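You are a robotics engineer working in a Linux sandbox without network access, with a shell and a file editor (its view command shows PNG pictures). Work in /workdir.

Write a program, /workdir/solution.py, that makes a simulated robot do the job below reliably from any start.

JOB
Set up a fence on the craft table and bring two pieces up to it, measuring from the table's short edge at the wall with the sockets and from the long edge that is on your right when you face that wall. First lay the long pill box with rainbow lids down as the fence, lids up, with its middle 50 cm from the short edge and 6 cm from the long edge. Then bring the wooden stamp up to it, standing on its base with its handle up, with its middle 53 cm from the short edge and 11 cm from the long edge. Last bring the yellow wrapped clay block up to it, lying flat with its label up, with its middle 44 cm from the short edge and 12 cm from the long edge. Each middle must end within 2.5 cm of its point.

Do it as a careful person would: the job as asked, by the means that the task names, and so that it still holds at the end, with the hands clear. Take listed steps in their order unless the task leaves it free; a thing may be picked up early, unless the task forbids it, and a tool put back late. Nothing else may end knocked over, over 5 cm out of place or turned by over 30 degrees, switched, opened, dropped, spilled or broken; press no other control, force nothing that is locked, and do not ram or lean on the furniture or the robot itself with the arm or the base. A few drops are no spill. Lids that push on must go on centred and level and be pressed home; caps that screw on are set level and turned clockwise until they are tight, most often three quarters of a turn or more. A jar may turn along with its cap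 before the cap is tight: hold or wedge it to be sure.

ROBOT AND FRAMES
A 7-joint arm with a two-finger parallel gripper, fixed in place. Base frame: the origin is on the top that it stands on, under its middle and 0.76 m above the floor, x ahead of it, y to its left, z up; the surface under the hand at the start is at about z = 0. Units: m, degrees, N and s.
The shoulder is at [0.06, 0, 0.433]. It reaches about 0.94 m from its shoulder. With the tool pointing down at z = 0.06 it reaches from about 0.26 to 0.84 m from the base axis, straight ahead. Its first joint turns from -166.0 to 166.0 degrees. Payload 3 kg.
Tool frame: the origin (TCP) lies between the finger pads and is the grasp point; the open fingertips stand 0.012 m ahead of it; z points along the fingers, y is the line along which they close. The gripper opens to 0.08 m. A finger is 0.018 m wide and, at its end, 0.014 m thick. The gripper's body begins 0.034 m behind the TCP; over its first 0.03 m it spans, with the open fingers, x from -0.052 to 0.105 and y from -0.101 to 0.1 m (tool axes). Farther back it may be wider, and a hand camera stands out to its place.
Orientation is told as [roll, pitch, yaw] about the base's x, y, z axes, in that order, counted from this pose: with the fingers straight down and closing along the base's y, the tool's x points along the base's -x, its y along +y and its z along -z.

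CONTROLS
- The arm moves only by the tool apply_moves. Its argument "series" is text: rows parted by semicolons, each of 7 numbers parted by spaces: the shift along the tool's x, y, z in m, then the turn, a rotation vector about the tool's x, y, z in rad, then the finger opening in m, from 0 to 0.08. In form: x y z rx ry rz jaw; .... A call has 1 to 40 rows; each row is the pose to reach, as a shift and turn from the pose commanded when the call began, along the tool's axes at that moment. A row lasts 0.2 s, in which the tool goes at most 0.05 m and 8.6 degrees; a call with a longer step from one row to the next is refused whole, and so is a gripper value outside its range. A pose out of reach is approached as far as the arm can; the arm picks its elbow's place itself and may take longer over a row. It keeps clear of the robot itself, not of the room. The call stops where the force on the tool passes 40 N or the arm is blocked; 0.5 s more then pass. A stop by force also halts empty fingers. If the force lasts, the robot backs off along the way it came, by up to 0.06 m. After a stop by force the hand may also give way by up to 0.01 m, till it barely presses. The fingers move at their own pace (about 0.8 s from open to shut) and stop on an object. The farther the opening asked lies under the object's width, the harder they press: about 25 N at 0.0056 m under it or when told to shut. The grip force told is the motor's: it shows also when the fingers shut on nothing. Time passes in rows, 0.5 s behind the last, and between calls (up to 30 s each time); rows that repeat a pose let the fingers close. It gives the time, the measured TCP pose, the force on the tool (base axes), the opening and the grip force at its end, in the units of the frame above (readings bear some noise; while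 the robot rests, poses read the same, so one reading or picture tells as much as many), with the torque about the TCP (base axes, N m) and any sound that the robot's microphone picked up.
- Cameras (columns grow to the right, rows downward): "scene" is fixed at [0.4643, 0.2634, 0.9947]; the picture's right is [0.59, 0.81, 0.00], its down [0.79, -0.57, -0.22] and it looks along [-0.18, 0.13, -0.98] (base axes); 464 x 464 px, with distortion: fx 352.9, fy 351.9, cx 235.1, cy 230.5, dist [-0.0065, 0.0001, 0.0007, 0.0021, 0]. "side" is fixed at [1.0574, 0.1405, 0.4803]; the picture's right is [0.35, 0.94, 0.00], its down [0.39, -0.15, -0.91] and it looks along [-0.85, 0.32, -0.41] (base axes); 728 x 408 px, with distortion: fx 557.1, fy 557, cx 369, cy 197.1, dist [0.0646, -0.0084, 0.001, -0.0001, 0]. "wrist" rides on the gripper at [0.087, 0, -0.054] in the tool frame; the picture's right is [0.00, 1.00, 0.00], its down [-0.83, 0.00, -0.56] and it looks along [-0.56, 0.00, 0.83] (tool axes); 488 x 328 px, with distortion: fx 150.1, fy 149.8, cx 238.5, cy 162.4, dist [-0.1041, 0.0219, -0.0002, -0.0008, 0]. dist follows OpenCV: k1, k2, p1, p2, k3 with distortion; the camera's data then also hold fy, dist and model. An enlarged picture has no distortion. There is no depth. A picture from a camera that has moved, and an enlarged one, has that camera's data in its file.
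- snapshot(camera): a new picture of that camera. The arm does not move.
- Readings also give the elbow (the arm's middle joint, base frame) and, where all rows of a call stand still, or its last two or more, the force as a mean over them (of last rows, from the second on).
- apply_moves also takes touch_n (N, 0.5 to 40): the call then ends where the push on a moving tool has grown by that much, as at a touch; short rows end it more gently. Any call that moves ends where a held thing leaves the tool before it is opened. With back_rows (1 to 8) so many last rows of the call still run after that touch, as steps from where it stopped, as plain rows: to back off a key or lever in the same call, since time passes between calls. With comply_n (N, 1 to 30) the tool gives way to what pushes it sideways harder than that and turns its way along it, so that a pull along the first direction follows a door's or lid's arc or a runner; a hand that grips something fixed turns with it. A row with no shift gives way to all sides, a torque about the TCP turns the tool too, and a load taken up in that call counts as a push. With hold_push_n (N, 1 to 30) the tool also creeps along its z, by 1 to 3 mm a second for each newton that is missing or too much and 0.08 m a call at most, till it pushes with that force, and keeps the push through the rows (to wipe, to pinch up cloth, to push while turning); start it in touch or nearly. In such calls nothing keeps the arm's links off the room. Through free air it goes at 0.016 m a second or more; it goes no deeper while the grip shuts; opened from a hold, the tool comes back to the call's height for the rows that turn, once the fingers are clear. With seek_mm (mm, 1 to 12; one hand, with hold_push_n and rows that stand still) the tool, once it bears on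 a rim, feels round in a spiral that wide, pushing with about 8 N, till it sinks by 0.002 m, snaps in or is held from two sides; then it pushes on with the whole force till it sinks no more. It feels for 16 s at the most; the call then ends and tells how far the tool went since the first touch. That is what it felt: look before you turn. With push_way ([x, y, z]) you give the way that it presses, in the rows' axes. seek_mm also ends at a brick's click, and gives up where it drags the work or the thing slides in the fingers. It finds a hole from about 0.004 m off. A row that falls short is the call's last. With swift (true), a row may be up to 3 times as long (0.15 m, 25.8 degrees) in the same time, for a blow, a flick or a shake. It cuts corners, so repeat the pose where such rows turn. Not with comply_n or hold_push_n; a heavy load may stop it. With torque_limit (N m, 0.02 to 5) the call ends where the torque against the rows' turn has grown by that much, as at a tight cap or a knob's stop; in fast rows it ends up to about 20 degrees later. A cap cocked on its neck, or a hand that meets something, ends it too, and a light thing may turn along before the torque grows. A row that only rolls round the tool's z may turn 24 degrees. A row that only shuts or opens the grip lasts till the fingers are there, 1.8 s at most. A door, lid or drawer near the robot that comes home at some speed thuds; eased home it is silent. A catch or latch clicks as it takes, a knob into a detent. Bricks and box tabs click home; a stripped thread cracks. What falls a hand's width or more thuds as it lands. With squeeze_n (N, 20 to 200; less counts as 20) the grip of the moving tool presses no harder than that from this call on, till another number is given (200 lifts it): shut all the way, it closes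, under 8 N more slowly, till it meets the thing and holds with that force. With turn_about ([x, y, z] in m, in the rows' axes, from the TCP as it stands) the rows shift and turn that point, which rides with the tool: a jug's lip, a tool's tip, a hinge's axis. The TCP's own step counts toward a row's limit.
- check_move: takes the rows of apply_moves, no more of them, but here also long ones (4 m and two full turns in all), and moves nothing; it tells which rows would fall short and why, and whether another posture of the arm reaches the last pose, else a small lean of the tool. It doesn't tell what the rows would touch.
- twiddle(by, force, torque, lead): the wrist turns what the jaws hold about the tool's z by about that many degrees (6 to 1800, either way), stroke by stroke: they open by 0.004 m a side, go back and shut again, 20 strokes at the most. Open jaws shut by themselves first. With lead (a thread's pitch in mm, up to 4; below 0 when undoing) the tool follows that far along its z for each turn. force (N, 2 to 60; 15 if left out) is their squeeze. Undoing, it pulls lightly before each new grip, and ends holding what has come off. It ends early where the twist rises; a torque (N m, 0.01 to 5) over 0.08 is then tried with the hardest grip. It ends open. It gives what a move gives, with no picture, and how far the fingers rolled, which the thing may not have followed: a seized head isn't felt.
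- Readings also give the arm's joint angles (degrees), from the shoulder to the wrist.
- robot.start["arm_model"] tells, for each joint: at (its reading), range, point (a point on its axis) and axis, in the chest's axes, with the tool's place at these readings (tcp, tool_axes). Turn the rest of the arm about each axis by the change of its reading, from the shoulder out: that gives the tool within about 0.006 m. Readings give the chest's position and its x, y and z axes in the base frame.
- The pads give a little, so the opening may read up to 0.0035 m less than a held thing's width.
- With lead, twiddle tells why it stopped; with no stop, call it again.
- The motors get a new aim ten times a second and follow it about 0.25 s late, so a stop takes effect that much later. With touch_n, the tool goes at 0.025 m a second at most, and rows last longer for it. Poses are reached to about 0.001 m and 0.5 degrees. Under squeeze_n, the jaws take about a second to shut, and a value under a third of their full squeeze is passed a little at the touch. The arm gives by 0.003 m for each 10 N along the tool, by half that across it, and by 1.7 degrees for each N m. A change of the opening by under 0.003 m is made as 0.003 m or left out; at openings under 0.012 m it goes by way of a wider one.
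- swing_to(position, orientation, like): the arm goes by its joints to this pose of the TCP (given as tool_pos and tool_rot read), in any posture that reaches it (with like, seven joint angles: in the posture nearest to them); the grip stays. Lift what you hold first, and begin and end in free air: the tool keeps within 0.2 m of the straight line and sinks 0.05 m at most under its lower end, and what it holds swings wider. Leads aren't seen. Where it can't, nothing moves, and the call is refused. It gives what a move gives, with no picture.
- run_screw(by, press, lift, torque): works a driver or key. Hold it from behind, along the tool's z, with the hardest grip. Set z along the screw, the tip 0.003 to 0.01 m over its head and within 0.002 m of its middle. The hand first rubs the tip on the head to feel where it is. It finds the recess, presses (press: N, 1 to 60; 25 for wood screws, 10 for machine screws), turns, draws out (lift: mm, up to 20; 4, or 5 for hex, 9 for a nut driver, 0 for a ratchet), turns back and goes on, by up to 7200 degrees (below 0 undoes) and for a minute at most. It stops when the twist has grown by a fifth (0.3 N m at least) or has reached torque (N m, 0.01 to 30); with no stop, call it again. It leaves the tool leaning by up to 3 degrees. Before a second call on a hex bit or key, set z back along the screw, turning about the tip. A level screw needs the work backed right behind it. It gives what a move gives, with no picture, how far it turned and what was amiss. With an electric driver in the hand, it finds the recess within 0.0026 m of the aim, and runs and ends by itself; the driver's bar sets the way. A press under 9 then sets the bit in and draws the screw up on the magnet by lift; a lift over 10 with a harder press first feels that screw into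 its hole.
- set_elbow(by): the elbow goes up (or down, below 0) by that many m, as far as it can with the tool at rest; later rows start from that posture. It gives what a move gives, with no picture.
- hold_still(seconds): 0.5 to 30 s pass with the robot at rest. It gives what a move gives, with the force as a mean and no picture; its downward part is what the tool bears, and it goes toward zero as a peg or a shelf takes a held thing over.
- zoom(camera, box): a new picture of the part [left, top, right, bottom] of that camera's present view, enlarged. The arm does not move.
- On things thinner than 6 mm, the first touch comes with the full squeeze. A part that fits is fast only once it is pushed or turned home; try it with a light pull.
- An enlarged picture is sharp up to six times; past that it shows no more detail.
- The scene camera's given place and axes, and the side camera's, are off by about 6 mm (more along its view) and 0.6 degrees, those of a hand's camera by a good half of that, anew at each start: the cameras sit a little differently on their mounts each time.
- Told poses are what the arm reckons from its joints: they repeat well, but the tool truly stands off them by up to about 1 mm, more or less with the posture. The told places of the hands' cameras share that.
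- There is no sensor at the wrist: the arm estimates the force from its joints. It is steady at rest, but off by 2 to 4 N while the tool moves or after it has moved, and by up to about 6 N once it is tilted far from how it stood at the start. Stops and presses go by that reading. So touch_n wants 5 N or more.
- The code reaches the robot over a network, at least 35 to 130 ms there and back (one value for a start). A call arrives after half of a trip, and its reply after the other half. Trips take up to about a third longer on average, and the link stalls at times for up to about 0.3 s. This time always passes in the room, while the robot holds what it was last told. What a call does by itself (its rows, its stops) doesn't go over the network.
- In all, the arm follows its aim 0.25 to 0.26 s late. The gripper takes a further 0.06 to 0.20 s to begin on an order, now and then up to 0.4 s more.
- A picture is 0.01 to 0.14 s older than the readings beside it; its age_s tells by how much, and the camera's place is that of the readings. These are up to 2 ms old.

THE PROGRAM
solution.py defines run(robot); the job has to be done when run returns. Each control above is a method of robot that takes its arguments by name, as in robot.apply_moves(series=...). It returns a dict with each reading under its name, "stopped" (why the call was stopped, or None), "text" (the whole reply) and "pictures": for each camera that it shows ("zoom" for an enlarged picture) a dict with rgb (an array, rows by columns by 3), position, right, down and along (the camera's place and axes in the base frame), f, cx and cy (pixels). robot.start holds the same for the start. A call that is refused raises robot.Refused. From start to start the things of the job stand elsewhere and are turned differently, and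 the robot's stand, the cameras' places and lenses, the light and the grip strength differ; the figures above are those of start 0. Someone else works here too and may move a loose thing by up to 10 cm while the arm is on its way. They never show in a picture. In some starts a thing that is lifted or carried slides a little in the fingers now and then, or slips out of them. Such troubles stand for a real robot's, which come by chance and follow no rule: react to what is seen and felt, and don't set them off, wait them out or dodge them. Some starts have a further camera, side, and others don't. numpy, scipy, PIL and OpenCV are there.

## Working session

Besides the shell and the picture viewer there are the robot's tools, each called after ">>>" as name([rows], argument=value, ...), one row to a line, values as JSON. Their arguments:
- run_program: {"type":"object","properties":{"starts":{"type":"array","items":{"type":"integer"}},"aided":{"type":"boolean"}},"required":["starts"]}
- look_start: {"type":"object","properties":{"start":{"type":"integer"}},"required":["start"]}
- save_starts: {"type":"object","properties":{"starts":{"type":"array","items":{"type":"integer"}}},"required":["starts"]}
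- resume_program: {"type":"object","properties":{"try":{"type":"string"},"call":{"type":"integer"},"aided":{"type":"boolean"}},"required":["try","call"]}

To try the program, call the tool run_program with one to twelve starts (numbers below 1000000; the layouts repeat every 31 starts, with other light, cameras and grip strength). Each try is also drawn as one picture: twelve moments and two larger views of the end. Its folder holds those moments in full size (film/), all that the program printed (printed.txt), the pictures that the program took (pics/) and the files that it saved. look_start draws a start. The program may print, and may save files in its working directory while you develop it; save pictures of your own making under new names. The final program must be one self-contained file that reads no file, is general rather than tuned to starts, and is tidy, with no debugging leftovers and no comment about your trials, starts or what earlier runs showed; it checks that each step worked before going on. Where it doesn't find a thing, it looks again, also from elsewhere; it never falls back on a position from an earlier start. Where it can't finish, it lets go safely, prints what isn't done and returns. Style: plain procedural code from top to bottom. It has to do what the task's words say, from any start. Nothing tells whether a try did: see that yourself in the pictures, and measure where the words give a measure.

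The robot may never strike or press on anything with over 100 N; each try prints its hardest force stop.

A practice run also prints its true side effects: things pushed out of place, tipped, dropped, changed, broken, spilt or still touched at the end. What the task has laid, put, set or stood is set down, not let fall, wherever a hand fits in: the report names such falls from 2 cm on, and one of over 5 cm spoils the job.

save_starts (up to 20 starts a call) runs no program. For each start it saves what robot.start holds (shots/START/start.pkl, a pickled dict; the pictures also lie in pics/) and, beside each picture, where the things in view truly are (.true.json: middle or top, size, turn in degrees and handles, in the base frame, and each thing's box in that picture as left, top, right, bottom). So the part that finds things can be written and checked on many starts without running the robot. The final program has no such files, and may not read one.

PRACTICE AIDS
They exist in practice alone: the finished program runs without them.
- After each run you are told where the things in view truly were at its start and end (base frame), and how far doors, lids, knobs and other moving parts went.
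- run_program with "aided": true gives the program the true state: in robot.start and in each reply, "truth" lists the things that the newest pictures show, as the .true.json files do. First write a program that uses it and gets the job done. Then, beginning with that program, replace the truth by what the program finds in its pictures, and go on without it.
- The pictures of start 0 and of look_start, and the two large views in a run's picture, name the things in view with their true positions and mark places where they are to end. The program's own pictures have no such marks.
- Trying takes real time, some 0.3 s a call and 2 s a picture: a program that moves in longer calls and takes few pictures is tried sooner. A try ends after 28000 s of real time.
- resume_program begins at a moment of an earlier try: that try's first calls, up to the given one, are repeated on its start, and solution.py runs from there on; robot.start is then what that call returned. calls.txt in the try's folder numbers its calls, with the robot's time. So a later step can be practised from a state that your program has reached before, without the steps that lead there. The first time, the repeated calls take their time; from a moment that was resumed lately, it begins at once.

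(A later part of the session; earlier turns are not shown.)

```bash
cd /workdir; cat src/a_head.py src/b_table.py
```

```text
"""Lay the pill box down as a fence, then bring the stamp and the clay up to it.

The hand camera surveys the table, which gives the table's corner, the
camera's own mounting error, a map of the clutter and the three things.  Each
thing is then looked at closely, gripped, carried low, set down by touch and
measured again.

A pose is [x, y, z, yaw, pitch], of the TCP or of a thing's middle.  The fingers
always close along a level line, and a positive pitch points them towards the
hand camera's side.  Units are metres and radians.
"""
import itertools

import cv2
import numpy as np
from scipy import ndimage, optimize
from scipy.spatial.transform import Rotation

# The job, in its order: distances from the table's short edge and from its long edge.
BOX, STAMP, CLAY = "pill box", "stamp", "yellow clay block"
GOALS = {BOX: (0.50, 0.06), STAMP: (0.53, 0.11), CLAY: (0.44, 0.12)}
TOLERANCE = 0.025

# The robot.
SHOULDER = np.array([0.06, 0.0, 0.433])
WRIST_BACK, WRIST_ASIDE = 0.207, 0.088      # from the TCP to the wrist's centre
FOLDED, STRETCHED = 0.2126, 0.7194          # from the shoulder to the wrist's centre
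YAW_RANGE = np.radians([-112.0, 202.0])     # tool yaw less the arm's bearing
ROBOT_SOLIDS = [((-0.012, 0.041, 0.085), (0.178, 0.176, 0.018), 0.001),     # the stand's plate
                ((0.0, 0.0, 0.0), (0.14, 0.14, 0.1), 0.09),                 # its foot
                ((0.04, 0.0, 0.3), (0.1, 0.085, 0.22), 0.06)]               # the arm's column
FULL_OPENING = 0.08


class Trouble(Exception):
    """The job cannot be carried on."""


# ---------------------------------------------------------------- geometry

def heading(angle):
    """Level unit vectors at the given angles."""
    return np.stack([np.cos(angle), np.sin(angle)], axis=-1)


def wrapped(angle, period=2 * np.pi):
    return (angle + period / 2) % period - period / 2


def turned(yaw, pitch=0.0):
    """Rotation matrices: a pitch about y, then a yaw about z."""
    yaw, pitch = np.broadcast_arrays(yaw, pitch)
    cy, sy, cp, sp = np.cos(yaw), np.sin(yaw), np.cos(pitch), np.sin(pitch)
    entries = [cy * cp, -sy, cy * sp, sy * cp, cy, sy * sp, -sp, 0 * cy, cp]
    return np.stack(entries, axis=-1).reshape(yaw.shape + (3, 3))


def tool_axes(poses):
    return turned(poses[..., 3], poses[..., 4]) * [-1.0, 1.0, -1.0]


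def corners(xs, ys, zs):
    return np.array(list(itertools.product(xs, ys, zs)), float)


def on_table(table, points):
    """Distances of points from the table's short edge and from its long edge."""
    offset = np.asarray(points)[..., :2] - table[:2]
    return -offset @ heading(table[2]), offset @ heading(table[2] + np.pi / 2)


def table_point(table, from_short, from_long):
    return (table[:2] - np.multiply.outer(from_short, heading(table[2]))
            + np.multiply.outer(from_long, heading(table[2] + np.pi / 2)))


def hand_parts(opening):
    """The hand as convex parts in tool axes: finger pieces first, then the rest."""
    parts = []
    for side in (-1.0, 1.0):
        inner = side * opening / 2
        tip = corners((-0.009, 0.009), (inner, inner + side * 0.0145), (0.012, -0.006))
        root = corners((-0.0105, 0.0105), (inner + side * 0.008, inner + side * 0.026),
                       (-0.027, -0.034))
        parts += [tip, np.vstack([tip[tip[:, 2] < 0], root])]
    parts.append(np.vstack([corners((-0.019, 0.019), (-0.101, 0.101), (-0.034,)),
                            corners((-0.029, 0.029), (-0.101, 0.101), (-0.11,))]))
    return parts


# ---------------------------------------------------------------- moving

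def bearing_of(points):
    return np.arctan2(points[..., 1], points[..., 0] - SHOULDER[0])


def unwound(yaw, points):
    """The same yaw, counted so that the last joint can turn to it."""
    middle = bearing_of(points) + YAW_RANGE.mean()
    return middle + wrapped(yaw - middle)


def present_pose(job):
    position = np.array(job["reading"]["tool_pos"], float)
    _, pitch, yaw = np.radians(job["reading"]["tool_rot"])
    return np.r_[position, unwound(yaw, position), pitch]


def measured_axes(job):
    turn = Rotation.from_euler("xyz", job["reading"]["tool_rot"], degrees=True)
    return turn.as_matrix() * [-1.0, 1.0, -1.0]


def wrist_offset(poses):
    """From the shoulder to the wrist's centre, with the elbow up."""
    along = tool_axes(poses)[..., 2]
    bearing = bearing_of(poses)
    aside = np.stack([np.cos(bearing), np.sin(bearing), 0 * bearing], axis=-1)
    aside -= along * np.sum(aside * along, axis=-1, keepdims=True)
    aside /= np.linalg.norm(aside, axis=-1, keepdims=True)
    return poses[..., :3] - WRIST_BACK * along - WRIST_ASIDE * aside - SHOULDER


def reach_to_spare(poses):
    """How far the arm is from being stretched or folded up; negative if out of reach."""
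    distance = np.linalg.norm(wrist_offset(poses), axis=-1)
    twist = poses[..., 3] - bearing_of(poses)
    spare = np.minimum(STRETCHED - distance, distance - FOLDED - 0.01)
    return np.where((twist > YAW_RANGE[0]) & (twist < YAW_RANGE[1]), spare, -1.0)


def within_reach(poses, spare=0.02):
    """The poses, shifted outwards or inwards as far as the arm needs."""
    poses = np.array(poses, float)
    outward = heading(bearing_of(poses))
    offset = wrist_offset(poses)
    radius = np.sum(offset[..., :2] * outward, axis=-1)
    across = np.sum(offset ** 2, axis=-1) - radius ** 2
    least = np.sqrt(np.maximum((FOLDED + 0.01 + spare) ** 2 - across, 0.13 ** 2))
    most = np.sqrt(np.maximum((STRETCHED - spare) ** 2 - across, 0.0))
    poses[..., :2] += outward * (np.clip(radius, least, most) - radius)[..., None]
    return poses


def subdivided(waypoints, step, turn=np.radians(7.5)):
    """Poses in short steps through the waypoints, without the first one."""
    poses = []
    for start, end in zip(waypoints[:-1], waypoints[1:]):
        change = np.asarray(end) - start
        count = max(np.linalg.norm(change[:3]) / step, np.linalg.norm(change[3:]) / turn, 1.0)
        poses.extend(np.linspace(start, end, int(np.ceil(count)) + 1)[1:])
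    return np.array(poses)


def as_series(job, poses, opening):
    axes = measured_axes(job)
    shifts = (poses[:, :3] - job["reading"]["tool_pos"]) @ axes
    turns = Rotation.from_matrix(axes.T @ tool_axes(poses)).as_rotvec()
    return "; ".join(" ".join("%.5f" % value for value in (*shift, *turn, opening))
                     for shift, turn in zip(shifts, turns))


def move(robot, job, waypoints, step=0.035, **options):
    """Go through the waypoints with the grip as it is; tell whether the tool arrived."""
    poses = subdivided([present_pose(job), *waypoints], step)
    for part in np.array_split(poses, (len(poses) + 35) // 36):
        rows = subdivided([present_pose(job), *part, part[-1]], 0.045, np.radians(8.0))
        job["reading"] = robot.apply_moves(
            series=as_series(job, rows[:40], job["opening"]), **options)
        miss = present_pose(job) - part[-1]
        if (job["reading"]["stopped"] or np.linalg.norm(miss[:3]) > 0.008
                or np.linalg.norm(miss[3:]) > 0.06):
            return False
    return True


def set_opening(robot, job, opening):
    job["opening"] = opening
    job["reading"] = robot.apply_moves(series="0 0 0 0 0 0 %.4f" % opening)
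    return job["reading"]["width"]


def arm_can_follow(robot, job, waypoints, opening):
    """Ask the robot whether its joints and its own body allow this way."""
    for step, turn in ((0.04, 0.3), (0.06, 0.45), (0.1, 0.7), (0.2, 1.0), (1.0, 1.5)):
        poses = subdivided([present_pose(job), *waypoints], step, turn)
        if len(poses) <= 40:
            break
    try:
        answer = robot.check_move(series=as_series(job, poses[:40], opening))
    except robot.Refused:
        return False
    return "would fall short: row" not in answer["text"]


# ---------------------------------------------------------------- pictures

def project(view, points):
    """Pixel columns and rows of points; far outside the picture if behind the camera."""
    local = (points - view["position"]) @ view["axes"]
    depth = np.maximum(local[..., 2:], 1e-4)
    return local[..., :2] / depth * view["f"] + view["centre"]


def on_plane(view, pixels, height=0.0):
    """Where the rays through the pixels meet the level plane at that height."""
    local = (pixels - view["centre"]) / view["f"]
    rays = np.concatenate([local, np.ones(local.shape[:-1] + (1,))], axis=-1) @ view["axes"].T
    length = (height - view["position"][2]) / np.minimum(rays[..., 2:], -1e-3)
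    return view["position"] + rays * length


def with_mounting(view, mounting):
    """The view with the camera's mounting error (shift, turn, in its own axes) put right."""
    told = view["told_axes"]
    return dict(view, position=view["told_position"] + told @ mounting[:3],
                axes=told @ Rotation.from_rotvec(mounting[3:]).as_matrix())


def fill_hull(image, pixels, value):
    hull = cv2.convexHull(np.clip(pixels * 16, -3e5, 3e5).round().astype(np.int32))
    cv2.fillConvexPoly(image, hull, value, shift=4)


def take_view(robot, job, box):
    """An enlarged picture from the hand camera, with the hand itself masked out."""
    picture = robot.zoom(camera="wrist", box=box)["pictures"]["zoom"]
    axes = np.array([picture["right"], picture["down"], picture["along"]], float).T
    view = {"told_position": np.array(picture["position"], float),
            "told_axes": Rotation.from_matrix(axes).as_matrix(),
            "f": picture["f"], "centre": np.array([picture["cx"], picture["cy"]]),
            "rgb": np.asarray(picture["rgb"], np.uint8)}
    view = with_mounting(view, job["mounting"])
    hand = np.zeros(view["rgb"].shape[:2], np.uint8)
    tool = measured_axes(job)
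    for part in hand_parts(job["reading"]["width"]):
        part = np.vstack([part + shift for shift in corners(*[(-0.0035, 0.0035)] * 3)])
        part[:, 2] = np.maximum(part[:, 2], -0.06)
        fill_hull(hand, project(view, part @ tool.T + job["reading"]["tool_pos"]), 1)
    view["open"] = hand == 0
    return with_colours(view)


def with_colours(view):
    """The view with hue, saturation and brightness, and with the table's teal marked."""
    smooth = cv2.GaussianBlur(view["rgb"].astype(np.float32) / 255, (0, 0), 0.7)
    hue, saturation, value = cv2.split(cv2.cvtColor(smooth, cv2.COLOR_RGB2HSV))
    tealish = view["open"] & (abs(hue - 175) < 32) & (saturation > 0.2) & (value > 0.1)
    enough = tealish.sum() > 500
    usual_hue = np.median(hue[tealish]) if enough else 178.0
    usual_saturation = np.median(saturation[tealish]) if enough else 0.38
    teal = (view["open"] & (hue > usual_hue - 28) & (hue < usual_hue + 14)
            & (saturation > 0.55 * usual_saturation) & (value > 0.06))
    return dict(view, smooth=smooth, hue=hue, saturation=saturation, value=value, teal=teal,
                table_hue=usual_hue, table_value=np.median(value[tealish]) if enough else 0.45)


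# ---------------------------------------------------------------- the table

def table_outline(view):
    """Pixels on the outline of the table top, where it ends inside the picture."""
    teal = cv2.morphologyEx(view["teal"].astype(np.uint8), cv2.MORPH_OPEN, np.ones((3, 3)))
    outlines, _ = cv2.findContours(teal, cv2.RETR_EXTERNAL, cv2.CHAIN_APPROX_NONE)
    outlines = [outline[:, 0] for outline in outlines if cv2.contourArea(outline) > 600]
    pixels = np.vstack(outlines) if outlines else np.zeros((0, 2), int)
    inner = ndimage.binary_erosion(view["open"], iterations=3)
    return pixels.astype(float), inner[pixels[:, 1], pixels[:, 0]]


def rough_table(views):
    """The table as [corner x, corner y, direction to the wall], or None if it isn't seen.

    The robot stands on the table and faces its longer part, which ends at the wall.
    """
    points, real = [], []
    for view in views:
        pixels, is_edge = table_outline(view)
        ground = on_plane(view, pixels)[:, :2]
        camera = view["position"]
        near = np.linalg.norm(ground - camera[:2], axis=1) < 3.5 * camera[2]
        points.append(ground[near])
        real.append(is_edge[near])
    points, real = np.vstack(points), np.concatenate(real)
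    if real.sum() < 100:
        return None
    angles = np.radians(np.arange(360.0))
    distances = points @ heading(angles).T
    support, offsets = np.zeros(360), np.zeros(360)
    for index in range(360):
        outermost = np.percentile(distances[:, index], 99.0)
        close = real & (abs(distances[:, index] - outermost) < 0.012 + 0.015 * abs(outermost))
        if close.sum() > 20:
            across = points[close] @ heading(angles[index] + np.pi / 2)
            support[index] = len(np.unique(np.round(across / 0.02))) * 0.02
            offsets[index] = np.median(distances[close, index])
    right = (np.arange(360) - 90) % 360
    both = np.where((offsets > 0.8) & (support > 0.12) & (support[right] > 0.15),
                    support + support[right], 0.0)
    if both.max() == 0:
        return None
    wall = int(ndimage.uniform_filter1d(both, 3, mode="wrap").argmax())
    corner = (offsets[wall] * heading(angles[wall])
              + offsets[right[wall]] * heading(angles[right[wall]]))
    return np.r_[corner, wrapped(angles[wall])]


def sample(image, pixels):
    """The image's values at the pixels (rows by columns by 2); zero outside it."""
    return cv2.remap(image.astype(np.float32), pixels.astype(np.float32), None, cv2.INTER_LINEAR)


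def edge_ends(table, edge):
    """Both ends of the near part of the short edge (0) or of the long edge (1)."""
    spans = (([0.0, 0.0], [0.015, 0.55]), ([0.015, 1.1], [0.0, 0.0]))
    return np.c_[table_point(table, *np.array(spans[edge])), np.zeros(2)]


def edge_pixels(view, table, edge, width):
    """Pixels, finer than whole ones, where the teal ends within width pixels of that edge."""
    points = np.linspace(*edge_ends(table, edge), 220)
    points = points[(points - view["position"]) @ view["axes"][:, 2] > 0.05]
    if len(points) < 10 or min(on_table(table, view["position"])) < 0.02:
        return np.zeros((0, 2))
    pixels = project(view, points)
    along = (pixels[-1] - pixels[0]) / np.linalg.norm(pixels[-1] - pixels[0])
    outward = np.array([-along[1], along[0]])
    beyond = project(view, points[0] + np.r_[0.01 * heading(table[2] - edge * np.pi / 2), 0.0])
    outward *= np.sign((beyond - pixels[0]) @ outward)
    steps = np.arange(-width - 4.0, width + 4.1, 0.5)
    lines = pixels[:, None] + steps[:, None] * outward
    colour = sample(view["smooth"][..., 1] - view["smooth"][..., 0], lines)
    teal, seen = sample(view["teal"], lines), sample(view["open"], lines)
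    drop = colour[:, :-2] - colour[:, 2:]
    found = []
    for row in range(len(lines)):
        peak = 7 + int(drop[row, 7:-7].argmax())
        near = np.arange(peak - 4, peak + 5)
        if (seen[row, peak - 7:peak + 9].min() > 0.99 and teal[row, peak - 7:peak - 3].min() > 0.99
                and teal[row, peak + 6:peak + 9].max() < 0.01 and drop[row, peak] > 0.01):
            weights = np.maximum(drop[row, near] - 0.3 * drop[row, peak], 0.0)
            found.append(pixels[row] + outward * np.average(steps[near + 1], weights=weights))
    return np.array(found).reshape(-1, 2)


def edge_misses(view, table, edge, pixels):
    """Distances in pixels from where that edge should show."""
    ends = (edge_ends(table, edge) - view["position"]) @ view["axes"]
    line = np.cross(ends[0], ends[1])
    return ((pixels - view["centre"]) @ line[:2] + view["f"] * line[2]) / np.hypot(*line[:2])


def fine_table(views, table):
    """Fit the table's edges and the camera's mounting to all views; None if they don't agree."""
    values = np.r_[table, np.zeros(6)]
    mounting_spread = np.repeat([0.0025, 0.0045], 3)
    for width in (20, 6, 3):
        marks = [(view, edge, edge_pixels(with_mounting(view, values[3:]), values[:3], edge, width))
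                 for view in views for edge in (0, 1)]
        marks = [mark for mark in marks if len(mark[2]) >= 12]
        if {edge for _, edge, _ in marks} != {0, 1}:
            return None

        def misses(guess):
            return [edge_misses(with_mounting(view, guess[3:]), guess[:3], edge, pixels)
                    for view, edge, pixels in marks]

        def residuals(guess):
            soft = [np.sign(miss) * np.sqrt(np.log1p((miss / (width / 6)) ** 2) * 6 / len(miss))
                    for miss in misses(guess)]
            return np.concatenate(soft + [guess[3:] / mounting_spread])

        values = optimize.least_squares(residuals, values, x_scale=0.005).x
    if np.median(abs(np.concatenate(misses(values)))) > 1.0:
        return None
    return values[:3], values[3:]
```

```bash
cd /workdir; cat src/c_things.py src/d_map.py
```

```text
# ---------------------------------------------------------------- the things

def rings(*profile):
    """Points on level circles about the z axis, each given as (radius, z)."""
    circle = heading(np.linspace(0, 2 * np.pi, 12, endpoint=False))
    return np.vstack([np.c_[radius * circle, np.full(12, z)] for radius, z in profile])


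# Each thing about its own middle.  "looks" are coloured convex patches, painted in
# order; "solids" are boxes (middle, half sizes) with edges rounded by a radius.
SHAPES = {
    BOX: {
        "middle": 0.011, "width": 0.042, "turn_period": 2 * np.pi,
        "looks": [("lid %d" % lid, corners((lid * 0.026 - 0.0908, lid * 0.026 - 0.0652),
                                           (-0.0212, 0.0198), (0.014,))) for lid in range(7)],
        "solids": [((0, -0.002, 0.002), (0.092, 0.023, 0.013), 0.001)]},
    STAMP: {
        "middle": 0.039, "width": 0.030, "turn_period": np.pi,
        "looks": [("wood", corners((-0.0155, 0.0155), (-0.0305, 0.0305), (-0.035, -0.02))),
                  ("wood", rings((0.0085, -0.02), (0.0072, -0.006))),
                  ("wood", rings((0.0072, -0.006), (0.014, 0.014), (0.0155, 0.023),
                                 (0.0138, 0.031), (0.008, 0.037), (0.001, 0.039)))],
        "solids": [((0, 0, -0.029), (0.016, 0.031, 0.01), 0.001),
                   ((0, 0, -0.005), (0.009, 0.009, 0.02), 0.008),
                   ((0, 0, 0.02), (0.0155, 0.0155, 0.019), 0.015)]},
    CLAY: {
        "middle": 0.0075, "width": 0.052, "turn_period": np.pi,
        "looks": [("yellow", corners((-0.0255, 0.0255), (-0.0255, 0.0255), (-0.006, 0.0065))),
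                  ("label", corners((-0.022, 0.022), (-0.0115, 0.0115), (0.0078,)))],
        "solids": [((0, 0, 0), (0.026, 0.026, 0.0075), 0.002)]},
}
LID_HUES = ((3, 14), (31, 11), (51, 11), (125, 28), (200, 12), (241, 18), (293, 24))
LYING_HEIGHT = 0.016


def placed(points, pose):
    return points @ turned(pose[3], pose[4]).T + pose[:3]


def solid_corners(solid, margin=0.0):
    return np.array(solid[0]) + corners(*[(-half - margin, half + margin) for half in solid[1]])


def over_table(view, table):
    """Which pixels look at the table top rather than past it."""
    rows, columns = np.indices(view["open"].shape)
    ground = on_plane(view, np.stack([columns, rows], axis=-1))
    from_short, from_long = on_table(table, ground)
    return (from_short > 0.003) & (from_long > 0.003) & (from_short < 1.6) & (from_long < 0.7)


def colour_evidence(view, table):
    """For each colour of the things: +1 where a pixel has it, -1 where it has another."""
    hue, saturation = view["hue"], view["saturation"]
    lit = ~view["teal"] & (view["value"] > 0.25 * view["table_value"])
    pale = lit & (saturation < 0.3)
    beyond = ~over_table(view, table)

    def match(centre, spread, least):
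        degree = np.clip((spread - abs(wrapped(hue - centre, 360.0))) / 4 + 0.5, 0, 1)
        return degree * lit * np.clip((saturation - least) / 0.12 + 0.5, 0, 1)

    evidence = {"wood": np.maximum(2 * match(33, 13, 0.42) - 1, np.where(pale, -0.3, -1.0)),
                "yellow": np.maximum(2 * match(52, 12, 0.48) - 1, np.where(pale, -0.5, -1.0)),
                "label": np.where(pale, 1.0, -1.0)}
    for lid, (centre, spread) in enumerate(LID_HUES):
        evidence["lid %d" % lid] = np.maximum(2 * match(centre, spread, 0.2) - 1,
                                              np.where(pale, -0.1, -1.0))
    like_floor = beyond & (match(33, 18, 0.25) > 0)
    for colour in evidence:
        hidden = ~view["open"] | (like_floor & (colour in ("wood", "yellow")))
        evidence[colour] = np.where(hidden, 0.0, evidence[colour]).astype(np.float32)
    return evidence


def agreement(view, name, pose):
    """The evidence under a thing at that pose: its sum, the part in sight, the whole area."""
    looks = SHAPES[name]["looks"]
    patches = [project(view, placed(points, pose)) for _, points in looks]
    low = np.floor(np.vstack(patches).min(axis=0)).astype(int)
    high = np.ceil(np.vstack(patches).max(axis=0)).astype(int) + 1
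    if (high - low).max() > 1500:
        return 0.0, 0.0, 1.0
    painted = np.zeros((high - low)[::-1], np.uint8)
    for number, patch in enumerate(patches, 1):
        fill_hull(painted, patch - low, number)
    area = max(np.count_nonzero(painted), 1)
    left, top = np.maximum(low, 0)
    right, bottom = np.minimum(high, view["open"].shape[::-1])
    if right <= left or bottom <= top:
        return 0.0, 0.0, area
    painted = painted[top - low[1]:bottom - low[1], left - low[0]:right - low[0]]
    values = np.concatenate([view["evidence"][colour][top:bottom, left:right][painted == number]
                             for number, (colour, _) in enumerate(looks, 1)])
    return float(values.sum()), np.count_nonzero(values), area


def refine(view, name, pose, freedoms):
    """Shift a pose along the rows of freedoms till the thing covers its colours best."""
    best = agreement(view, name, pose)[0]
    count = len(freedoms)
    ways = np.array([way for way in itertools.product((-1, 0, 1), repeat=count)
                     if 0 < np.count_nonzero(way) <= 2]) @ freedoms
    for scale in (1.0, 0.5, 0.25, 0.12):
        for _ in range(8):
            scores = [agreement(view, name, pose + scale * way)[0] for way in ways]
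            if max(scores) <= best:
                break
            best, pose = max(scores), pose + scale * ways[int(np.argmax(scores))]
    total, in_sight, area = agreement(view, name, pose)
    return {"pose": pose, "fit": total / max(in_sight, 1), "in_sight": in_sight / area,
            "pixels": total}


def table_freedoms(name):
    return np.array([[0.004, 0, 0, 0, 0], [0, 0.004, 0, 0, 0],
                     [0, 0, 0, 0.05 if name == BOX else 0.14, 0]])


def blob_middles(view, colour, height, least, most):
    """Places on a level plane of the patches of a colour with an area between those given."""
    mask = (view["evidence"][colour] > 0.3).astype(np.uint8)
    mask = cv2.morphologyEx(mask, cv2.MORPH_CLOSE, np.ones((3, 3)))
    _, _, stats, middles = cv2.connectedComponentsWithStats(mask)
    places = on_plane(view, middles[1:], height)
    depths = (places - view["position"]) @ view["axes"][:, 2]
    areas = stats[1:, cv2.CC_STAT_AREA] * (depths / view["f"]) ** 2
    order = [index for index in np.argsort(-areas) if least < areas[index] < most]
    return places[order[:6], :2]


def first_guesses(view, name):
    """Poses worth trying for a thing, one list for each way in which it may rest."""
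    middle = SHAPES[name]["middle"]
    yaws = np.linspace(0, 2 * np.pi, 24, endpoint=False)
    if name == BOX:
        return [[np.r_[place - (lid - 3) * 0.026 * heading(yaw), middle, yaw, 0.0]
                 for lid in (0, 3, 5, 6)
                 for place in blob_middles(view, "lid %d" % lid, 0.025, 1e-4, 4e-3)[:3]
                 for yaw in yaws]]
    if name == CLAY:
        return [[np.r_[place + shift * heading(yaw + np.pi / 2), middle, yaw, 0.0]
                 for place in blob_middles(view, "yellow", 0.012, 1.5e-4, 9e-3)
                 for yaw in yaws[:12] for shift in (-0.018, 0.0, 0.018)]]
    standing = [np.r_[place, middle, yaw, 0.0] for height in (0.02, 0.035, 0.05)
                for place in blob_middles(view, "wood", height, 3e-4, 2e-2)
                for yaw in yaws[:12:2]]
    lying = [np.r_[place + 0.005 * heading(yaw), LYING_HEIGHT, yaw, np.pi / 2]
             for place in blob_middles(view, "wood", LYING_HEIGHT, 3e-4, 2e-2) for yaw in yaws]
    return [standing, lying]


def convincing(sighting):
    return sighting["fit"] > 0.5 and sighting["in_sight"] > 0.5 and sighting["pixels"] > 60


def sightings_of(view, name, table):
    """The best sighting of a thing in a view for each way in which it may rest."""
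    sightings = []
    for guesses in first_guesses(view, name):
        guesses.sort(key=lambda guess: -agreement(view, name, guess)[0])
        tried = [refine(view, name, guess, table_freedoms(name)) for guess in guesses[:3]]
        tried = [sighting for sighting in tried if convincing(sighting)
                 and min(on_table(table, sighting["pose"])) > -0.01
                 and on_table(table, sighting["pose"])[1] < 0.6]
        if tried:
            sightings.append(max(tried, key=lambda sighting: sighting["pixels"]))
    return sightings


def support(views, name, pose):
    """How well several views bear out a pose; tells a standing stamp from a lying one."""
    shares = [agreement(view, name, pose) for view in views]
    return sum(max(total / area, 0.0) for total, _, area in shares)


def silhouette(view, pose, solids, margin=0.0):
    mask = np.zeros(view["open"].shape, np.uint8)
    for solid in solids:
        points = placed(solid_corners(solid, margin), pose)
        depths = (points - view["position"]) @ view["axes"][:, 2]
        if depths.max() > 0.02:
            points += np.maximum(0.02 - depths, 0.0)[:, None] * view["axes"][:, 2]
            fill_hull(mask, project(view, points), 1)
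    return mask > 0


def read_view(view, table, earlier):
    """Note in the view which of the things show where; none is found inside another."""
    view["evidence"] = colour_evidence(view, table)
    view["sightings"] = {}
    for name, covered in ((BOX, ("wood", "yellow")), (CLAY, ("wood",)), (STAMP, ())):
        sightings = sightings_of(view, name, table)
        if sightings:
            best = max(sightings, key=lambda one: support([view, *earlier], name, one["pose"]))
            view["sightings"][name] = best
            taken = silhouette(view, best["pose"], SHAPES[name]["solids"])
            for colour in covered:
                view["evidence"][colour][taken] = 0.0


# ---------------------------------------------------------------- the clutter

VOXEL = 0.004
MAP_START = np.array([0.04, 0.0, 0.004])    # from the short edge, from the long edge, height
MAP_SHAPE = (290, 150, 38)
FLAT_HEIGHT = 0.009
WALL_SOLIDS = [((0.0, 0.37, 0.3), (0.06, 0.8, 0.5), 0.001),     # the wall with its plugs
               ((0.0, 0.37, 0.6), (0.16, 0.8, 0.37), 0.001)]    # its shelf


def map_layer(table, height):
    """The base-frame points of one level layer of the map."""
    from_short, from_long = np.indices(MAP_SHAPE[:2]) * VOXEL + MAP_START[:2, None, None]
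    return np.dstack([table_point(table, from_short, from_long), np.full(MAP_SHAPE[:2], height)])


def bare_table(view):
    """Pixels of the table top itself, its stains and specks included."""
    stain = ((view["hue"] > 56) & (view["hue"] < 165) & (view["saturation"] > 0.16)
             & (view["saturation"] < 0.5) & view["open"])
    teal = view["teal"] & ((view["hue"] < view["table_hue"] + 9) | (view["saturation"] < 0.55))
    bare = cv2.morphologyEx((teal | stain).astype(np.uint8), cv2.MORPH_CLOSE, np.ones((4, 4)),
                            borderValue=1)
    return cv2.erode(bare, np.ones((3, 3))) > 0


def flat_things(views, table):
    """For each view, the cells in which it sees a flat thing just as another view does."""
    fine = cv2.resize(map_layer(table, FLAT_HEIGHT - 0.002), None, fx=2, fy=2)
    textures, covered = [], []
    for view in views:
        pixels = project(view, fine)
        grey = np.log(sample(view["smooth"].mean(axis=-1), pixels) + 0.02)
        textures.append(cv2.GaussianBlur(grey, (0, 0), 1) - cv2.GaussianBlur(grey, (0, 0), 4))
        covered.append(sample(view["open"] & ~view["teal"], pixels) > 0.9)
    flats = np.zeros((len(views),) + fine.shape[:2], bool)
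    for first, second in itertools.combinations(range(len(views)), 2):
        if np.linalg.norm(views[first]["position"] - views[second]["position"]) > 0.1:
            one, other = textures[first], textures[second]
            both, ones, others = (cv2.blur(product, (15, 15))
                                  for product in (one * other, one * one, other * other))
            alike = covered[first] & covered[second] & (both > 0.6 * np.sqrt(ones * others + 1e-12))
            flats[[first, second]] |= alike
    wide = [cv2.morphologyEx(flat.astype(np.uint8), cv2.MORPH_OPEN, np.ones((21, 21)))
            for flat in flats]
    return [flat[::2, ::2] for flat in wide]


def clutter_distances(views, table):
    """Distances to whatever else stands on the table, on the map's grid.

    A voxel is free if some view sees the table through it, and filled if that
    is not so and two views see something there other than the robot or the things.
    """
    free = np.zeros(MAP_SHAPE, bool)
    hits = np.zeros(MAP_SHAPE, np.uint8)
    heights = MAP_START[2] + VOXEL * np.arange(MAP_SHAPE[2])
    ground = map_layer(table, 0.0)
    for view, flat in zip(views, flat_things(views, table)):
        known = silhouette(view, np.zeros(5), ROBOT_SOLIDS, 0.008)
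        for name, pose in view["things"].items():
            known |= silhouette(view, pose, SHAPES[name]["solids"], 0.005)
        rows, columns = np.indices(known.shape)
        cells = on_plane(view, np.stack([columns, rows], axis=-1), FLAT_HEIGHT - 0.002)
        cells = (np.dstack(on_table(table, cells)) - MAP_START[:2]) / VOXEL
        on_flat = sample(flat, cells[..., ::-1]) > 0.99
        usable = view["open"] & ~known & over_table(view, table)
        bare = bare_table(view) & usable
        dark = view["value"] < 0.2 * view["table_value"]
        kinds = np.select([bare, usable & on_flat, usable & ~dark], [1, 2, 3], 0).astype(np.uint8)
        for level, height in enumerate(heights):
            pixels = project(view, ground + [0, 0, height]).astype(np.float32)
            kind = cv2.remap(kinds, pixels, None, cv2.INTER_NEAREST)
            free[..., level] |= (kind == 1) | ((kind == 2) & (height > FLAT_HEIGHT))
            hits[..., level] += kind > 1
    filled = np.logical_and.accumulate((hits >= 2) & ~free, axis=2)
    if not filled.any():
        return np.ones(MAP_SHAPE, np.float32)
    return (ndimage.distance_transform_edt(~filled) * VOXEL - VOXEL / 2).astype(np.float32)


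def solid_distance(points, solids):
    """Distances from points to the nearest of some rounded boxes; negative inside."""
    nearest = np.inf
    for middle, half, radius in solids:
        beyond = abs(points - middle) - (np.array(half) - radius)
        outside = np.linalg.norm(np.maximum(beyond, 0.0), axis=-1)
        nearest = np.minimum(nearest, outside + np.minimum(beyond.max(axis=-1), 0.0) - radius)
    return nearest


def free_space(job, points, others):
    """Distances from points to the clutter, the wall, the robot's body and the other things."""
    local = np.stack([*on_table(job["table"], points), points[..., 2]], axis=-1)
    cells = np.moveaxis((local - MAP_START) / VOXEL, -1, 0)
    distance = ndimage.map_coordinates(job["clutter"], cells, order=1, mode="nearest")
    distance = distance + np.maximum(cells[2] - MAP_SHAPE[2], 0.0) * VOXEL
    distance = np.minimum(distance, solid_distance(local, WALL_SOLIDS))
    distance = np.minimum(distance, solid_distance(points, ROBOT_SOLIDS))
    for name, pose in others.items():
        about = (points - pose[:3]) @ turned(pose[3], pose[4])
        distance = np.minimum(distance, solid_distance(about, SHAPES[name]["solids"]))
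    return distance


def box_points(middle, half, spacing):
    """Points on the faces of a box."""
    lines = [np.linspace(-size, size, int(np.ceil(2 * size / spacing)) + 1) for size in half]
    points = corners(*lines)
    return points[(abs(points) > np.array(half) - 1e-9).any(axis=1)] + middle


def hand_body_points():
    """Points on the hand without its fingers: body, block, camera with its stalk, and wrist."""
    across = np.linspace(-0.101, 0.101, 15)
    body = [corners((-0.019, 0.0, 0.019), across, (-0.034,))]
    for back in (0.05, 0.068, 0.088, 0.11):
        half = 0.019 + (back - 0.034) * 0.13
        body += [corners((-half, half), across, (-back,)),
                 corners((0.0,), (-0.101, 0.101), (-back,))]
    block = box_points((-0.04, 0.0, -0.064), (0.012, 0.017, 0.019), 0.02)
    camera = box_points((0, 0, 0), (0.0135,) * 3, 0.02) @ turned(0.0, -0.59).T + (0.094, 0, -0.066)
    stalk = np.linspace((0.04, 0.0, -0.084), (0.08, 0.0, -0.068), 4)
    wrist = rings((0.05, -0.125), (0.055, -0.17), (0.06, -0.23), (0.06, -0.29))
    return np.vstack(body + [block, camera, stalk, wrist])


def finger_points(opening):
    outline = [(0.0, 0.012), (0.007, 0.012), (0.0145, 0.012), (0.0145, 0.003), (0.0145, -0.006),
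               (0.018, -0.013), (0.022, -0.02), (0.026, -0.027), (0.0, -0.006)]
    return np.array([(x, side * (opening / 2 + out), z) for side in (-1, 1)
                     for out, z in outline for x in (-0.009, 0.0, 0.009)])


HAND_BODY = hand_body_points()
BODY_MARGIN = 0.003


def clearance(job, poses, opening, others, load=None):
    """For each tool pose, the least gap around the hand and its load (points in tool axes)."""
    fingers = finger_points(opening)
    points = np.vstack([HAND_BODY, fingers] + ([] if load is None else [load]))
    world = np.einsum("nij,pj->npi", tool_axes(poses), points) + poses[:, None, :3]
    gaps = free_space(job, world, others)
    body = slice(len(HAND_BODY))
    gaps[:, body] = np.minimum(gaps[:, body], world[:, body, 2]) - BODY_MARGIN
    return gaps.min(axis=1)
```

```bash
cd /workdir; cat src/e_plan.py src/z_probe.py; cat dev.py m8.py mont.py
```

```text
# ---------------------------------------------------------------- planning

TIP_GAP = 0.0025        # between the fingertips and the table in a grip
KNOB = 0.0205           # the stamp is held this far above its middle
HOVER = 0.11
LIFTS = (0.025, 0.04, 0.06, 0.1)
PICK_OPENINGS = {BOX: (0.074, 0.06), STAMP: (0.07, 0.046), CLAY: (0.08, 0.07, 0.062)}
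RELEASE_OPENINGS = {BOX: 0.06, STAMP: 0.048, CLAY: 0.059}
# The fence lies a little towards the edge, to leave room for a finger behind it.
AIMS = {BOX: (0.50, 0.056), STAMP: (0.533, 0.11), CLAY: (0.44, 0.12)}


def gap_cost(gap):
    gap = np.maximum(gap, -0.02)
    tight = np.where(gap > 0, 40 * np.exp(-gap / 0.0025), 40 - 4e4 * gap)
    return tight + 3 * np.exp(-gap / 0.01)


def reach_cost(poses):
    spare = reach_to_spare(poses)
    wrist_radius = np.sum(wrist_offset(poses)[..., :2] * heading(bearing_of(poses)), axis=-1)
    cramped = (np.maximum(0.19 - wrist_radius, 0.0) / 0.02) ** 2
    return np.where(spare > 0.0005, 12 * np.exp(-np.maximum(spare, 0) / 0.005) + cramped, np.inf)


def grips(name, pose):
    """Ways to hold a thing as [side, offset, pitch], and what each costs by itself."""
    pitches = np.radians([-25, -15, -8, 0, 8, 15, 20, 25, 30, 37, 45])
    if name == BOX:
        ways = corners((0, np.pi), np.linspace(-0.07, 0.07, 15), pitches[:-2])
        return ways, (ways[:, 1] / 0.025) ** 2 + (ways[:, 2] / 0.17) ** 2
    if name == CLAY:
        ways = corners(np.arange(4) * np.pi / 2, np.linspace(-0.025, 0.025, 11), pitches)
        return ways, (ways[:, 1] / 0.007) ** 2 + (ways[:, 2] / 0.26) ** 2
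    if pose[4] == 0:
        ways = corners(np.arange(16) * np.pi / 8, (0.0,), pitches[:-1])
        return ways, (ways[:, 2] / 0.2) ** 2
    leans = np.radians([-15, 0, 15, 30, 45, 55, 62])
    ways = np.vstack([corners((0.0,), (0.0,), leans - np.pi / 2),
                      corners((np.pi,), (0.0,), leans[:4] + np.pi / 2)])
    return ways, np.zeros(len(ways))


def tool_poses(name, ways, poses):
    """The tool's poses when it holds the thing at these poses in these ways."""
    side, offset, pitch = np.moveaxis(ways, -1, 0)
    yaw = poses[..., 3] + side
    pitch = pitch + poses[..., 4] * np.round(np.cos(side))
    if name == STAMP:
        position = poses[..., :3] + turned(poses[..., 3], poses[..., 4])[..., 2] * KNOB
    else:
        position = poses[..., :3] * [1.0, 1.0, 0.0]
    level = position[..., :2] + offset[..., None] * heading(yaw)
    lowest = 0.012 * np.cos(pitch) + 0.009 * abs(np.sin(pitch)) + TIP_GAP
    height = np.maximum(position[..., 2], lowest)
    return np.concatenate([level, np.stack([height, unwound(yaw, level), pitch], -1)], axis=-1)


def goal_places(job, name):
    """Poses for a thing at and close to its point, and what each costs."""
    steps = np.array([-0.009, -0.0045, 0.0, 0.0045, 0.009, 0.0135])
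    turns = {BOX: (0.0, np.pi),
             STAMP: np.pi / 2 + np.radians([0, 180, 12, -12, 192, 168]),
             CLAY: np.radians(np.arange(0, 360, 15))}[name]
    options = corners(steps, steps, turns)
    options = options[np.hypot(options[:, 0], options[:, 1]) < (0.0065 if name == BOX else 0.0145)]
    middles = table_point(job["table"], *(options[:, :2] + AIMS[name]).T)
    poses = np.c_[middles, np.full(len(options), SHAPES[name]["middle"]),
                  job["table"][2] + options[:, 2], np.zeros(len(options))]
    askew = wrapped(options[:, 2], np.pi / 2)
    tabs_inward = (name == BOX) & (options[:, 2] > 0)
    costs = (np.hypot(options[:, 0], options[:, 1]) / 0.005) ** 2 + (askew / 0.2) ** 2
    return poses, costs + 4 * tabs_inward


def spare_places(job, name):
    """Poses on open table, in easy reach and off the goals, and what each costs."""
    table, now = job["table"], job["things"][name]
    spots = table_point(table, *corners(np.arange(0.3, 1.0, 0.03), np.arange(0.1, 0.34, 0.03),
                                        (0.0,))[:, :2].T)
    radius = np.linalg.norm(spots - SHOULDER[:2], axis=1)
    distance = np.linalg.norm(spots - now[:2], axis=1)
    others = other_things(job, name)
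    goals = {other: goal_places(job, other)[0][0] for other in GOALS if other != name}
    probe = np.c_[spots, np.full(len(spots), 0.01)]
    room = free_space(job, probe, others)
    room_above = free_space(job, probe + [0, 0, 0.05], others)
    off_goals = np.min([np.linalg.norm(spots - goal[:2], axis=1) for goal in goals.values()], 0)
    costs = (((radius - 0.52) / 0.12) ** 2 + 6 * distance + 60 * np.maximum(0.09 - room, 0)
             + 100 * np.maximum(0.06 - room_above, 0) + 50 * (distance < 0.04)
             + (0 if name == BOX else 200 * np.maximum(0.17 - off_goals, 0)))
    poses, pose_costs = [], []
    for index in np.argsort(costs)[:30]:
        for turn in (0, 2) if name == BOX else range(4):
            yaw = table[2] + turn * np.pi / 2
            poses.append([*spots[index], SHAPES[name]["middle"], yaw, 0.0])
            pose_costs.append(costs[index])
        if now[4] != 0:
            poses.append([*spots[index], LYING_HEIGHT, bearing_of(spots[index]) + np.pi, now[4]])
            pose_costs.append(costs[index] + 25)
    return np.array(poses), np.array(pose_costs)


def other_things(job, *names):
    return {name: pose for name, pose in job["things"].items() if name not in names}


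def raised(poses, height):
    return poses + [0, 0, height, 0, 0]


def way_up(pose):
    """From a grip's pose straight up off the thing, then on to a pose to look from."""
    return np.array([raised(pose, 0.035), within_reach(raised(pose, 0.065), 0.004),
                     within_reach(raised(pose, HOVER), 0.012)])


def load_points(name, pose, tool):
    """Points on a thing's surface, in the axes of the tool that holds it."""
    points = np.vstack([box_points(middle, np.array(half) - 0.2 * radius, 0.016)
                        for middle, half, radius in SHAPES[name]["solids"]])
    return (placed(points, pose) - tool[:3]) @ tool_axes(tool)


def standing_cost(job, poses, opening, others):
    """What it costs to bring the open hand down to these poses, or up from them."""
    gaps = [clearance(job, raised(poses, height), opening, others) for height in (0, 0.018, 0.036)]
    gaps.append(clearance(job, within_reach(raised(poses, 0.065), 0.004), opening, others))
    return gap_cost(np.min(gaps, axis=0))


def ranked_transfers(job, name, places, place_costs, others, count=40):
    """The cheapest ways to take a thing to one of the places, each with another grip."""
    pose = job["things"][name]
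    ways, costs = grips(name, pose)
    picks = tool_poses(name, ways, pose[None])
    costs = costs + reach_cost(picks) + reach_cost(raised(picks, 0.035))
    usable = np.isfinite(costs)
    ways, costs, picks = ways[usable], costs[usable], picks[usable]
    if not len(ways):
        return []
    by_opening = np.array([standing_cost(job, picks, opening, {**others, name: pose})
                           for opening in PICK_OPENINGS[name]])
    costs = costs + by_opening.min(axis=0)
    puts = tool_poses(name, ways[:, None], places[None])
    bounds = (costs[:, None] + place_costs + reach_cost(puts)
              + 0.5 * abs(puts[..., 3] - picks[:, None, 3])
              + np.where(abs(puts[..., 4]) > 1.1, np.inf, 0.0))
    order = np.argsort(bounds, axis=None)
    order = order[np.isfinite(bounds.ravel()[order])][:6000]
    room = [gap_cost(free_space(job, placed(load_points(name, place * 0, UPRIGHT) * [-1, 1, -1],
                                            place), others).min()) for place in places]
    best = {}
    for batch in np.array_split(order, max(len(order) // 150, 1)):
        found = sorted(plan["cost"] for plan in best.values())
        if not len(batch) or (found and bounds.flat[batch[0]] > min(found[0] + 15, found[-1])
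                              and len(found) >= 8):
            break
        rows, columns = np.unravel_index(batch, bounds.shape)
        totals = (bounds[rows, columns] + np.take(room, columns)
                  + standing_cost(job, puts[rows, columns], RELEASE_OPENINGS[name], others))
        for row, column, total in zip(rows, columns, totals):
            if row not in best or total < best[row]["cost"]:
                best[row] = {"name": name, "cost": total, "pick": picks[row],
                             "put": puts[row, column], "place": places[column],
                             "opening": PICK_OPENINGS[name][by_opening[:, row].argmin()]}
    return sorted(best.values(), key=lambda plan: plan["cost"])[:count]


UPRIGHT = np.zeros(5)


def carrying_way(job, plan):
    """The lowest, shortest clear way for the held thing, as waypoints; None if there is none."""
    name, pick, put = plan["name"], plan["pick"], plan["put"]
    load = load_points(name, job["things"][name], pick)
    others = other_things(job, name)
    chance = np.random.default_rng(0)
    routes = [np.array([pick, put])]
    for count in [1] * 60 + [2] * 60:
        vias = pick + np.sort(chance.uniform(0, 1, (count, 1)), axis=0) * (put - pick)
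        vias[:, :2] += chance.normal(0, 0.07, (count, 2))
        vias[:, 3] = pick[3] + np.sort(chance.uniform(-0.3, 1.3, count).clip(0, 1)) * (put - pick)[3]
        routes.append(np.vstack([pick, within_reach(vias, 0.01), put]))
    options = [(150 * lift + 8 * np.linalg.norm(np.diff(route[:, :2], axis=0), axis=1).sum()
                + 0.3 * len(route), raised(route, lift)) for route in routes for lift in LIFTS]
    best_cost, best_route = np.inf, None
    for cost, route in sorted(options, key=lambda option: option[0]):
        if cost >= best_cost:
            break
        poses = np.vstack([route[0], subdivided(route, 0.015, 0.12)])
        if reach_to_spare(poses).min() < 0.0003:
            continue
        middles = poses[:, :3] + tool_axes(poses) @ load.mean(axis=0)
        from_edge = on_table(job["table"], middles)[1]
        cost += 400 * np.maximum(np.minimum(0.07, from_edge[[0, -1]].min()) - from_edge, 0).max()
        cost += 60 * np.maximum(0.06 - from_edge, 0).mean()
        if cost < best_cost:
            ends = [raised(end, height) for end, top in ((pick, route[0]), (put, route[-1]))
                    for height in np.arange(0.04, top[2] - end[2], 0.02)]
            gaps = clearance(job, np.vstack([poses, *ends]), SHAPES[name]["width"], others, load)
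            cost += gap_cost(gaps.min() - 0.002)
        if cost < best_cost:
            best_cost, best_route = cost, route
    return best_route if best_cost < 70 else None


def free_ways(job, goal):
    """Ways for the empty hand to a pose in free air, the direct and clear ones first."""
    start = present_pose(job)
    goal = np.r_[goal[:3], unwound(goal[3], goal), goal[4]]
    ways = [[goal]]
    for height in (0.17, 0.26):
        ends = [within_reach(np.r_[pose[:2], max(pose[2], height), pose[3:]])
                for pose in (start, goal)]
        ways.append(ends + [goal])
        middles = [np.r_[SHOULDER[:2] + 0.5 * heading(bearing_of(pose)), pose[2:]] for pose in ends]
        ways.append([ends[0], *middles, ends[1], goal])
    clear = []
    for way in ways:
        poses = subdivided([start, *way], 0.02, 0.15)
        gaps = clearance(job, np.vstack([start, poses]), FULL_OPENING, job["things"])
        if gaps.min() > min(0.025, gaps[0] - 0.002, gaps[-1] - 0.002):
            clear.append(way)
    return clear or ways[-1:]


def first_workable(robot, job, plans):
    """The first of the plans that has a clear way and that the arm can follow."""
    for plan in plans:
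        down, up = way_up(plan["pick"])[::-1], way_up(plan["put"])
        there = next((way for way in free_ways(job, down[0])[:3] if arm_can_follow(
            robot, job, [*way, *down[1:], plan["pick"]], plan["opening"])), None)
        route = None if there is None else carrying_way(job, plan)
        if route is not None and arm_can_follow(
                robot, job, [*there, *down[1:], plan["pick"], *route, plan["put"], *up],
                RELEASE_OPENINGS[plan["name"]]):
            return dict(plan, route=route)
    return None


def plan_step(robot, job, name):
    """The next transfer for a thing: to its goal, or first to a spare place.

    Where another of the things is in the way, that one is put aside first.
    """
    places, costs = goal_places(job, name)
    others = other_things(job, name)
    direct = ranked_transfers(job, name, places, costs, others)
    choices = [(plan["cost"], dict(plan, final=True)) for plan in direct]
    if not direct or direct[0]["cost"] > 20:
        easy = dict(job, things={**job["things"], name: spare_places(job, name)[0][0]})
        later = ranked_transfers(easy, name, places, costs, others)
        if later and job["detours"][name] < 3:
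            choices += [(plan["cost"] + later[0]["cost"] + 8, plan) for plan in
                        ranked_transfers(job, name, *spare_places(job, name), others)]
        for other in others:
            freed = ranked_transfers(job, name, places, costs, other_things(job, name, other))
            if freed and job["detours"][other] < 2:
                extra = freed[0]["cost"] + (60 if is_in_place(job, other) else 12)
                if not choices or extra < min(cost for cost, _ in choices):
                    choices += [(plan["cost"] + extra, plan) for plan in ranked_transfers(
                        job, other, *spare_places(job, other), other_things(job, other))]
    choices.sort(key=lambda choice: choice[0])
    return first_workable(robot, job, [plan for _, plan in choices if plan["cost"] < 150])


def miss_of(job, name):
    """How far a thing's middle is from its point."""
    return float(np.linalg.norm(np.subtract(on_table(job["table"], job["things"][name]),
                                            GOALS[name])))


def is_in_place(job, name, within=0.017):
    pose = job["things"][name]
    in_line = name != BOX or abs(wrapped(pose[3] - job["table"][2], np.pi)) < 0.1
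    return miss_of(job, name) < within and pose[4] == 0 and in_line


import pickle
def run(robot):
    job = {"reading": robot.start, "opening": FULL_OPENING, "mounting": np.zeros(6)}
    views=[]
    def shot(pose,box=[80,0,408,220]):
        pose=np.array(pose); pose[3]=unwound(pose[3],pose); pose=within_reach(pose,0.04)
        ok=arm_can_follow(robot,job,[pose],.08)
        ok2=move(robot,job,[pose]) if ok else None
        views.append(take_view(robot,job,box)); views[-1]['reading']={k:job['reading'][k] for k in ('tool_pos','tool_rot','width','joint angles')}
        if not (ok and ok2): print('pose',pose.round(2),ok,ok2,job['reading']['text'][:300])
    p=present_pose(job); b=bearing_of(p)
    shot([*(SHOULDER[:2]+0.48*heading(b)),0.36,b,-0.3],[0,0,488,280])
    table=rough_table(views)
    for turn in (0.9,-0.9):
        if table is None:
            shot([*(SHOULDER[:2]+0.48*heading(b)),0.36,b+turn,-0.3],[0,0,488,280]); table=rough_table(views)
    print(table,len(views))
    n0=len(views)
    u0=on_table(table,SHOULDER)[0]; a=table[2]
    far=max(0.42,u0-0.70)
    for u,v,z,yaw,pitch in ((u0-0.44,0.12,0.30,0,-0.1),(far,0.12,0.32,0,-0.42),(far,0.16,0.32,-1.0,-0.2),(far,0.10,0.30,0.9,-0.2),(far,0.14,0.30,np.pi-0.25,0.0),(u0-0.52,0.32,0.28,np.pi+0.3,0.0),(u0-0.46,0.10,0.28,np.pi/2+0.3,0.0)):
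        shot([*table_point(table,u,v),z,a+yaw,pitch])
    pickle.dump((table,n0,[{k:v[k] for k in ('told_position','told_axes','f','centre','rgb','open','reading')} for v in views]),open('survey.pkl','wb'))
import json,glob,pickle,numpy as np,cv2
from mont import mont
def start(s): return pickle.load(open(f'shots/{s}/start.pkl','rb'))
def truth(s):
    th=[]
    for f in glob.glob(f'shots/{s%31}/pics/*.true.json'):
        for t in json.load(open(f))['things']:
            if not any(t['name']==u['name'] and t.get('centre')==u.get('centre') for u in th): th.append(t)
    return th
def true_table(s):
    T=[t for t in truth(s) if t['name']=='craft table']
    if not T: return None
    T=T[0]; a=np.radians(T['yaw']); u=np.array([np.cos(a),np.sin(a)]); c=np.array(T['top'][:2])
    if u[0]<0: u=-u
    v=np.array([-u[1],u[0]])
    return c+u*.85-v*.37, np.arctan2(u[1],u[0])
def loadpic(f):
    c=json.load(open(f[:-4]+'.json')); c={k:(np.array(v) if isinstance(v,list) else v) for k,v in c.items()}
    c['rgb']=np.ascontiguousarray(cv2.imread(f)[...,::-1]); return c
def dproj(c,P):
    d=P-c['position']; z=np.maximum(d@c['along'],1e-3); x=d@c['right']/z; y=d@c['down']/z
    k=c.get('dist',np.zeros(5)); r=x*x+y*y; g=1+k[0]*r+k[1]*r*r
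    return (c['cx']+c['f']*(x*g+2*k[2]*x*y+k[3]*(r+2*x*x))).astype('f4'),(c['cy']+c.get('fy',c['f'])*(y*g+2*k[3]*x*y+k[2]*(r+2*y*y))).astype('f4')
def ortho(c,O,ex,ey,x0,x1,y0,y1,res):
    X,Y=np.meshgrid(np.arange(x0,x1,res),np.arange(y1,y0,-res))
    P=np.array(O)+X[...,None]*np.array(ex)+Y[...,None]*np.array(ey)
    return cv2.remap(np.ascontiguousarray(c['rgb'][...,::-1]),*dproj(c,P),1)
def grid(im,x0,x1,y0,y1,res,g):
    o=im.copy()
    for x in np.arange(np.ceil(x0/g),x1/g): cv2.line(o,(int((x*g-x0)/res),0),(int((x*g-x0)/res),9999),(0,0,255) if x%5==0 else (0,255,255),1)
    for y in np.arange(np.ceil(y0/g),y1/g): cv2.line(o,(0,int((y1-y*g)/res)),(9999,int((y1-y*g)/res)),(0,0,255) if y%5==0 else (0,255,255),1)
    return cv2.addWeighted(im,.7,o,.3,0)
from dev import *
import sys,time
for f in ('a_head','b_table','c_things','d_map','e_plan'): exec(open(f'src/{f}.py').read())
ims=[]
for s in (1,6,17):
    t,n0,V=pickle.load(open(f'runs/006_start{s}/survey.pkl','rb'))
    V=[with_colours(with_mounting(v,np.zeros(6))) for v in V]
    t,m=fine_table(V,rough_table(V[1:3])); V=[with_mounting(v,m) for v in V]
    for i,v in enumerate(V): read_view(v,t,V[:i])
    things={}
    for n in GOALS:
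        c=[v['sightings'][n]['pose'] for v in V if n in v['sightings']]
        things[n]=max(c,key=lambda p:support(V,n,p))
    for v in V: v['things']=things
    t0=time.time(); D=clutter_distances(V,t); print(time.time()-t0)
    H=(D<0).sum(2)*.004
    im=cv2.applyColorMap(np.clip(H/.1*255,0,255).astype('u1').T,cv2.COLORMAP_JET); im[H.T==0]=40
    ims.append(cv2.resize(im,None,fx=2,fy=2,interpolation=0))
    pickle.dump({'table':t,'things':things,'clutter':D},open(f'viz/job{s}.pkl','wb'))
mont(ims,2,'viz/a.png')
import sys,cv2,numpy as np
def mont(ims,cols,out,labels=None):
    h=max(i.shape[0] for i in ims); w=max(i.shape[1] for i in ims)
    rows=(len(ims)+cols-1)//cols
    M=np.zeros((rows*h,cols*w,3),np.uint8)
    for k,i in enumerate(ims):
        i=i.copy()
        if i.ndim==2: i=cv2.cvtColor(i,cv2.COLOR_GRAY2BGR)
        if labels: cv2.putText(i,str(labels[k]),(3,16),0,0.5,(0,255,255),1)
        M[k//cols*h:k//cols*h+i.shape[0],k%cols*w:k%cols*w+i.shape[1]]=i
    cv2.imwrite(out,M)
if __name__=='__main__':
    mont([cv2.imread(f) for f in sys.argv[3:]],int(sys.argv[2]),sys.argv[1],[f[-28:] for f in sys.argv[3:]])
```

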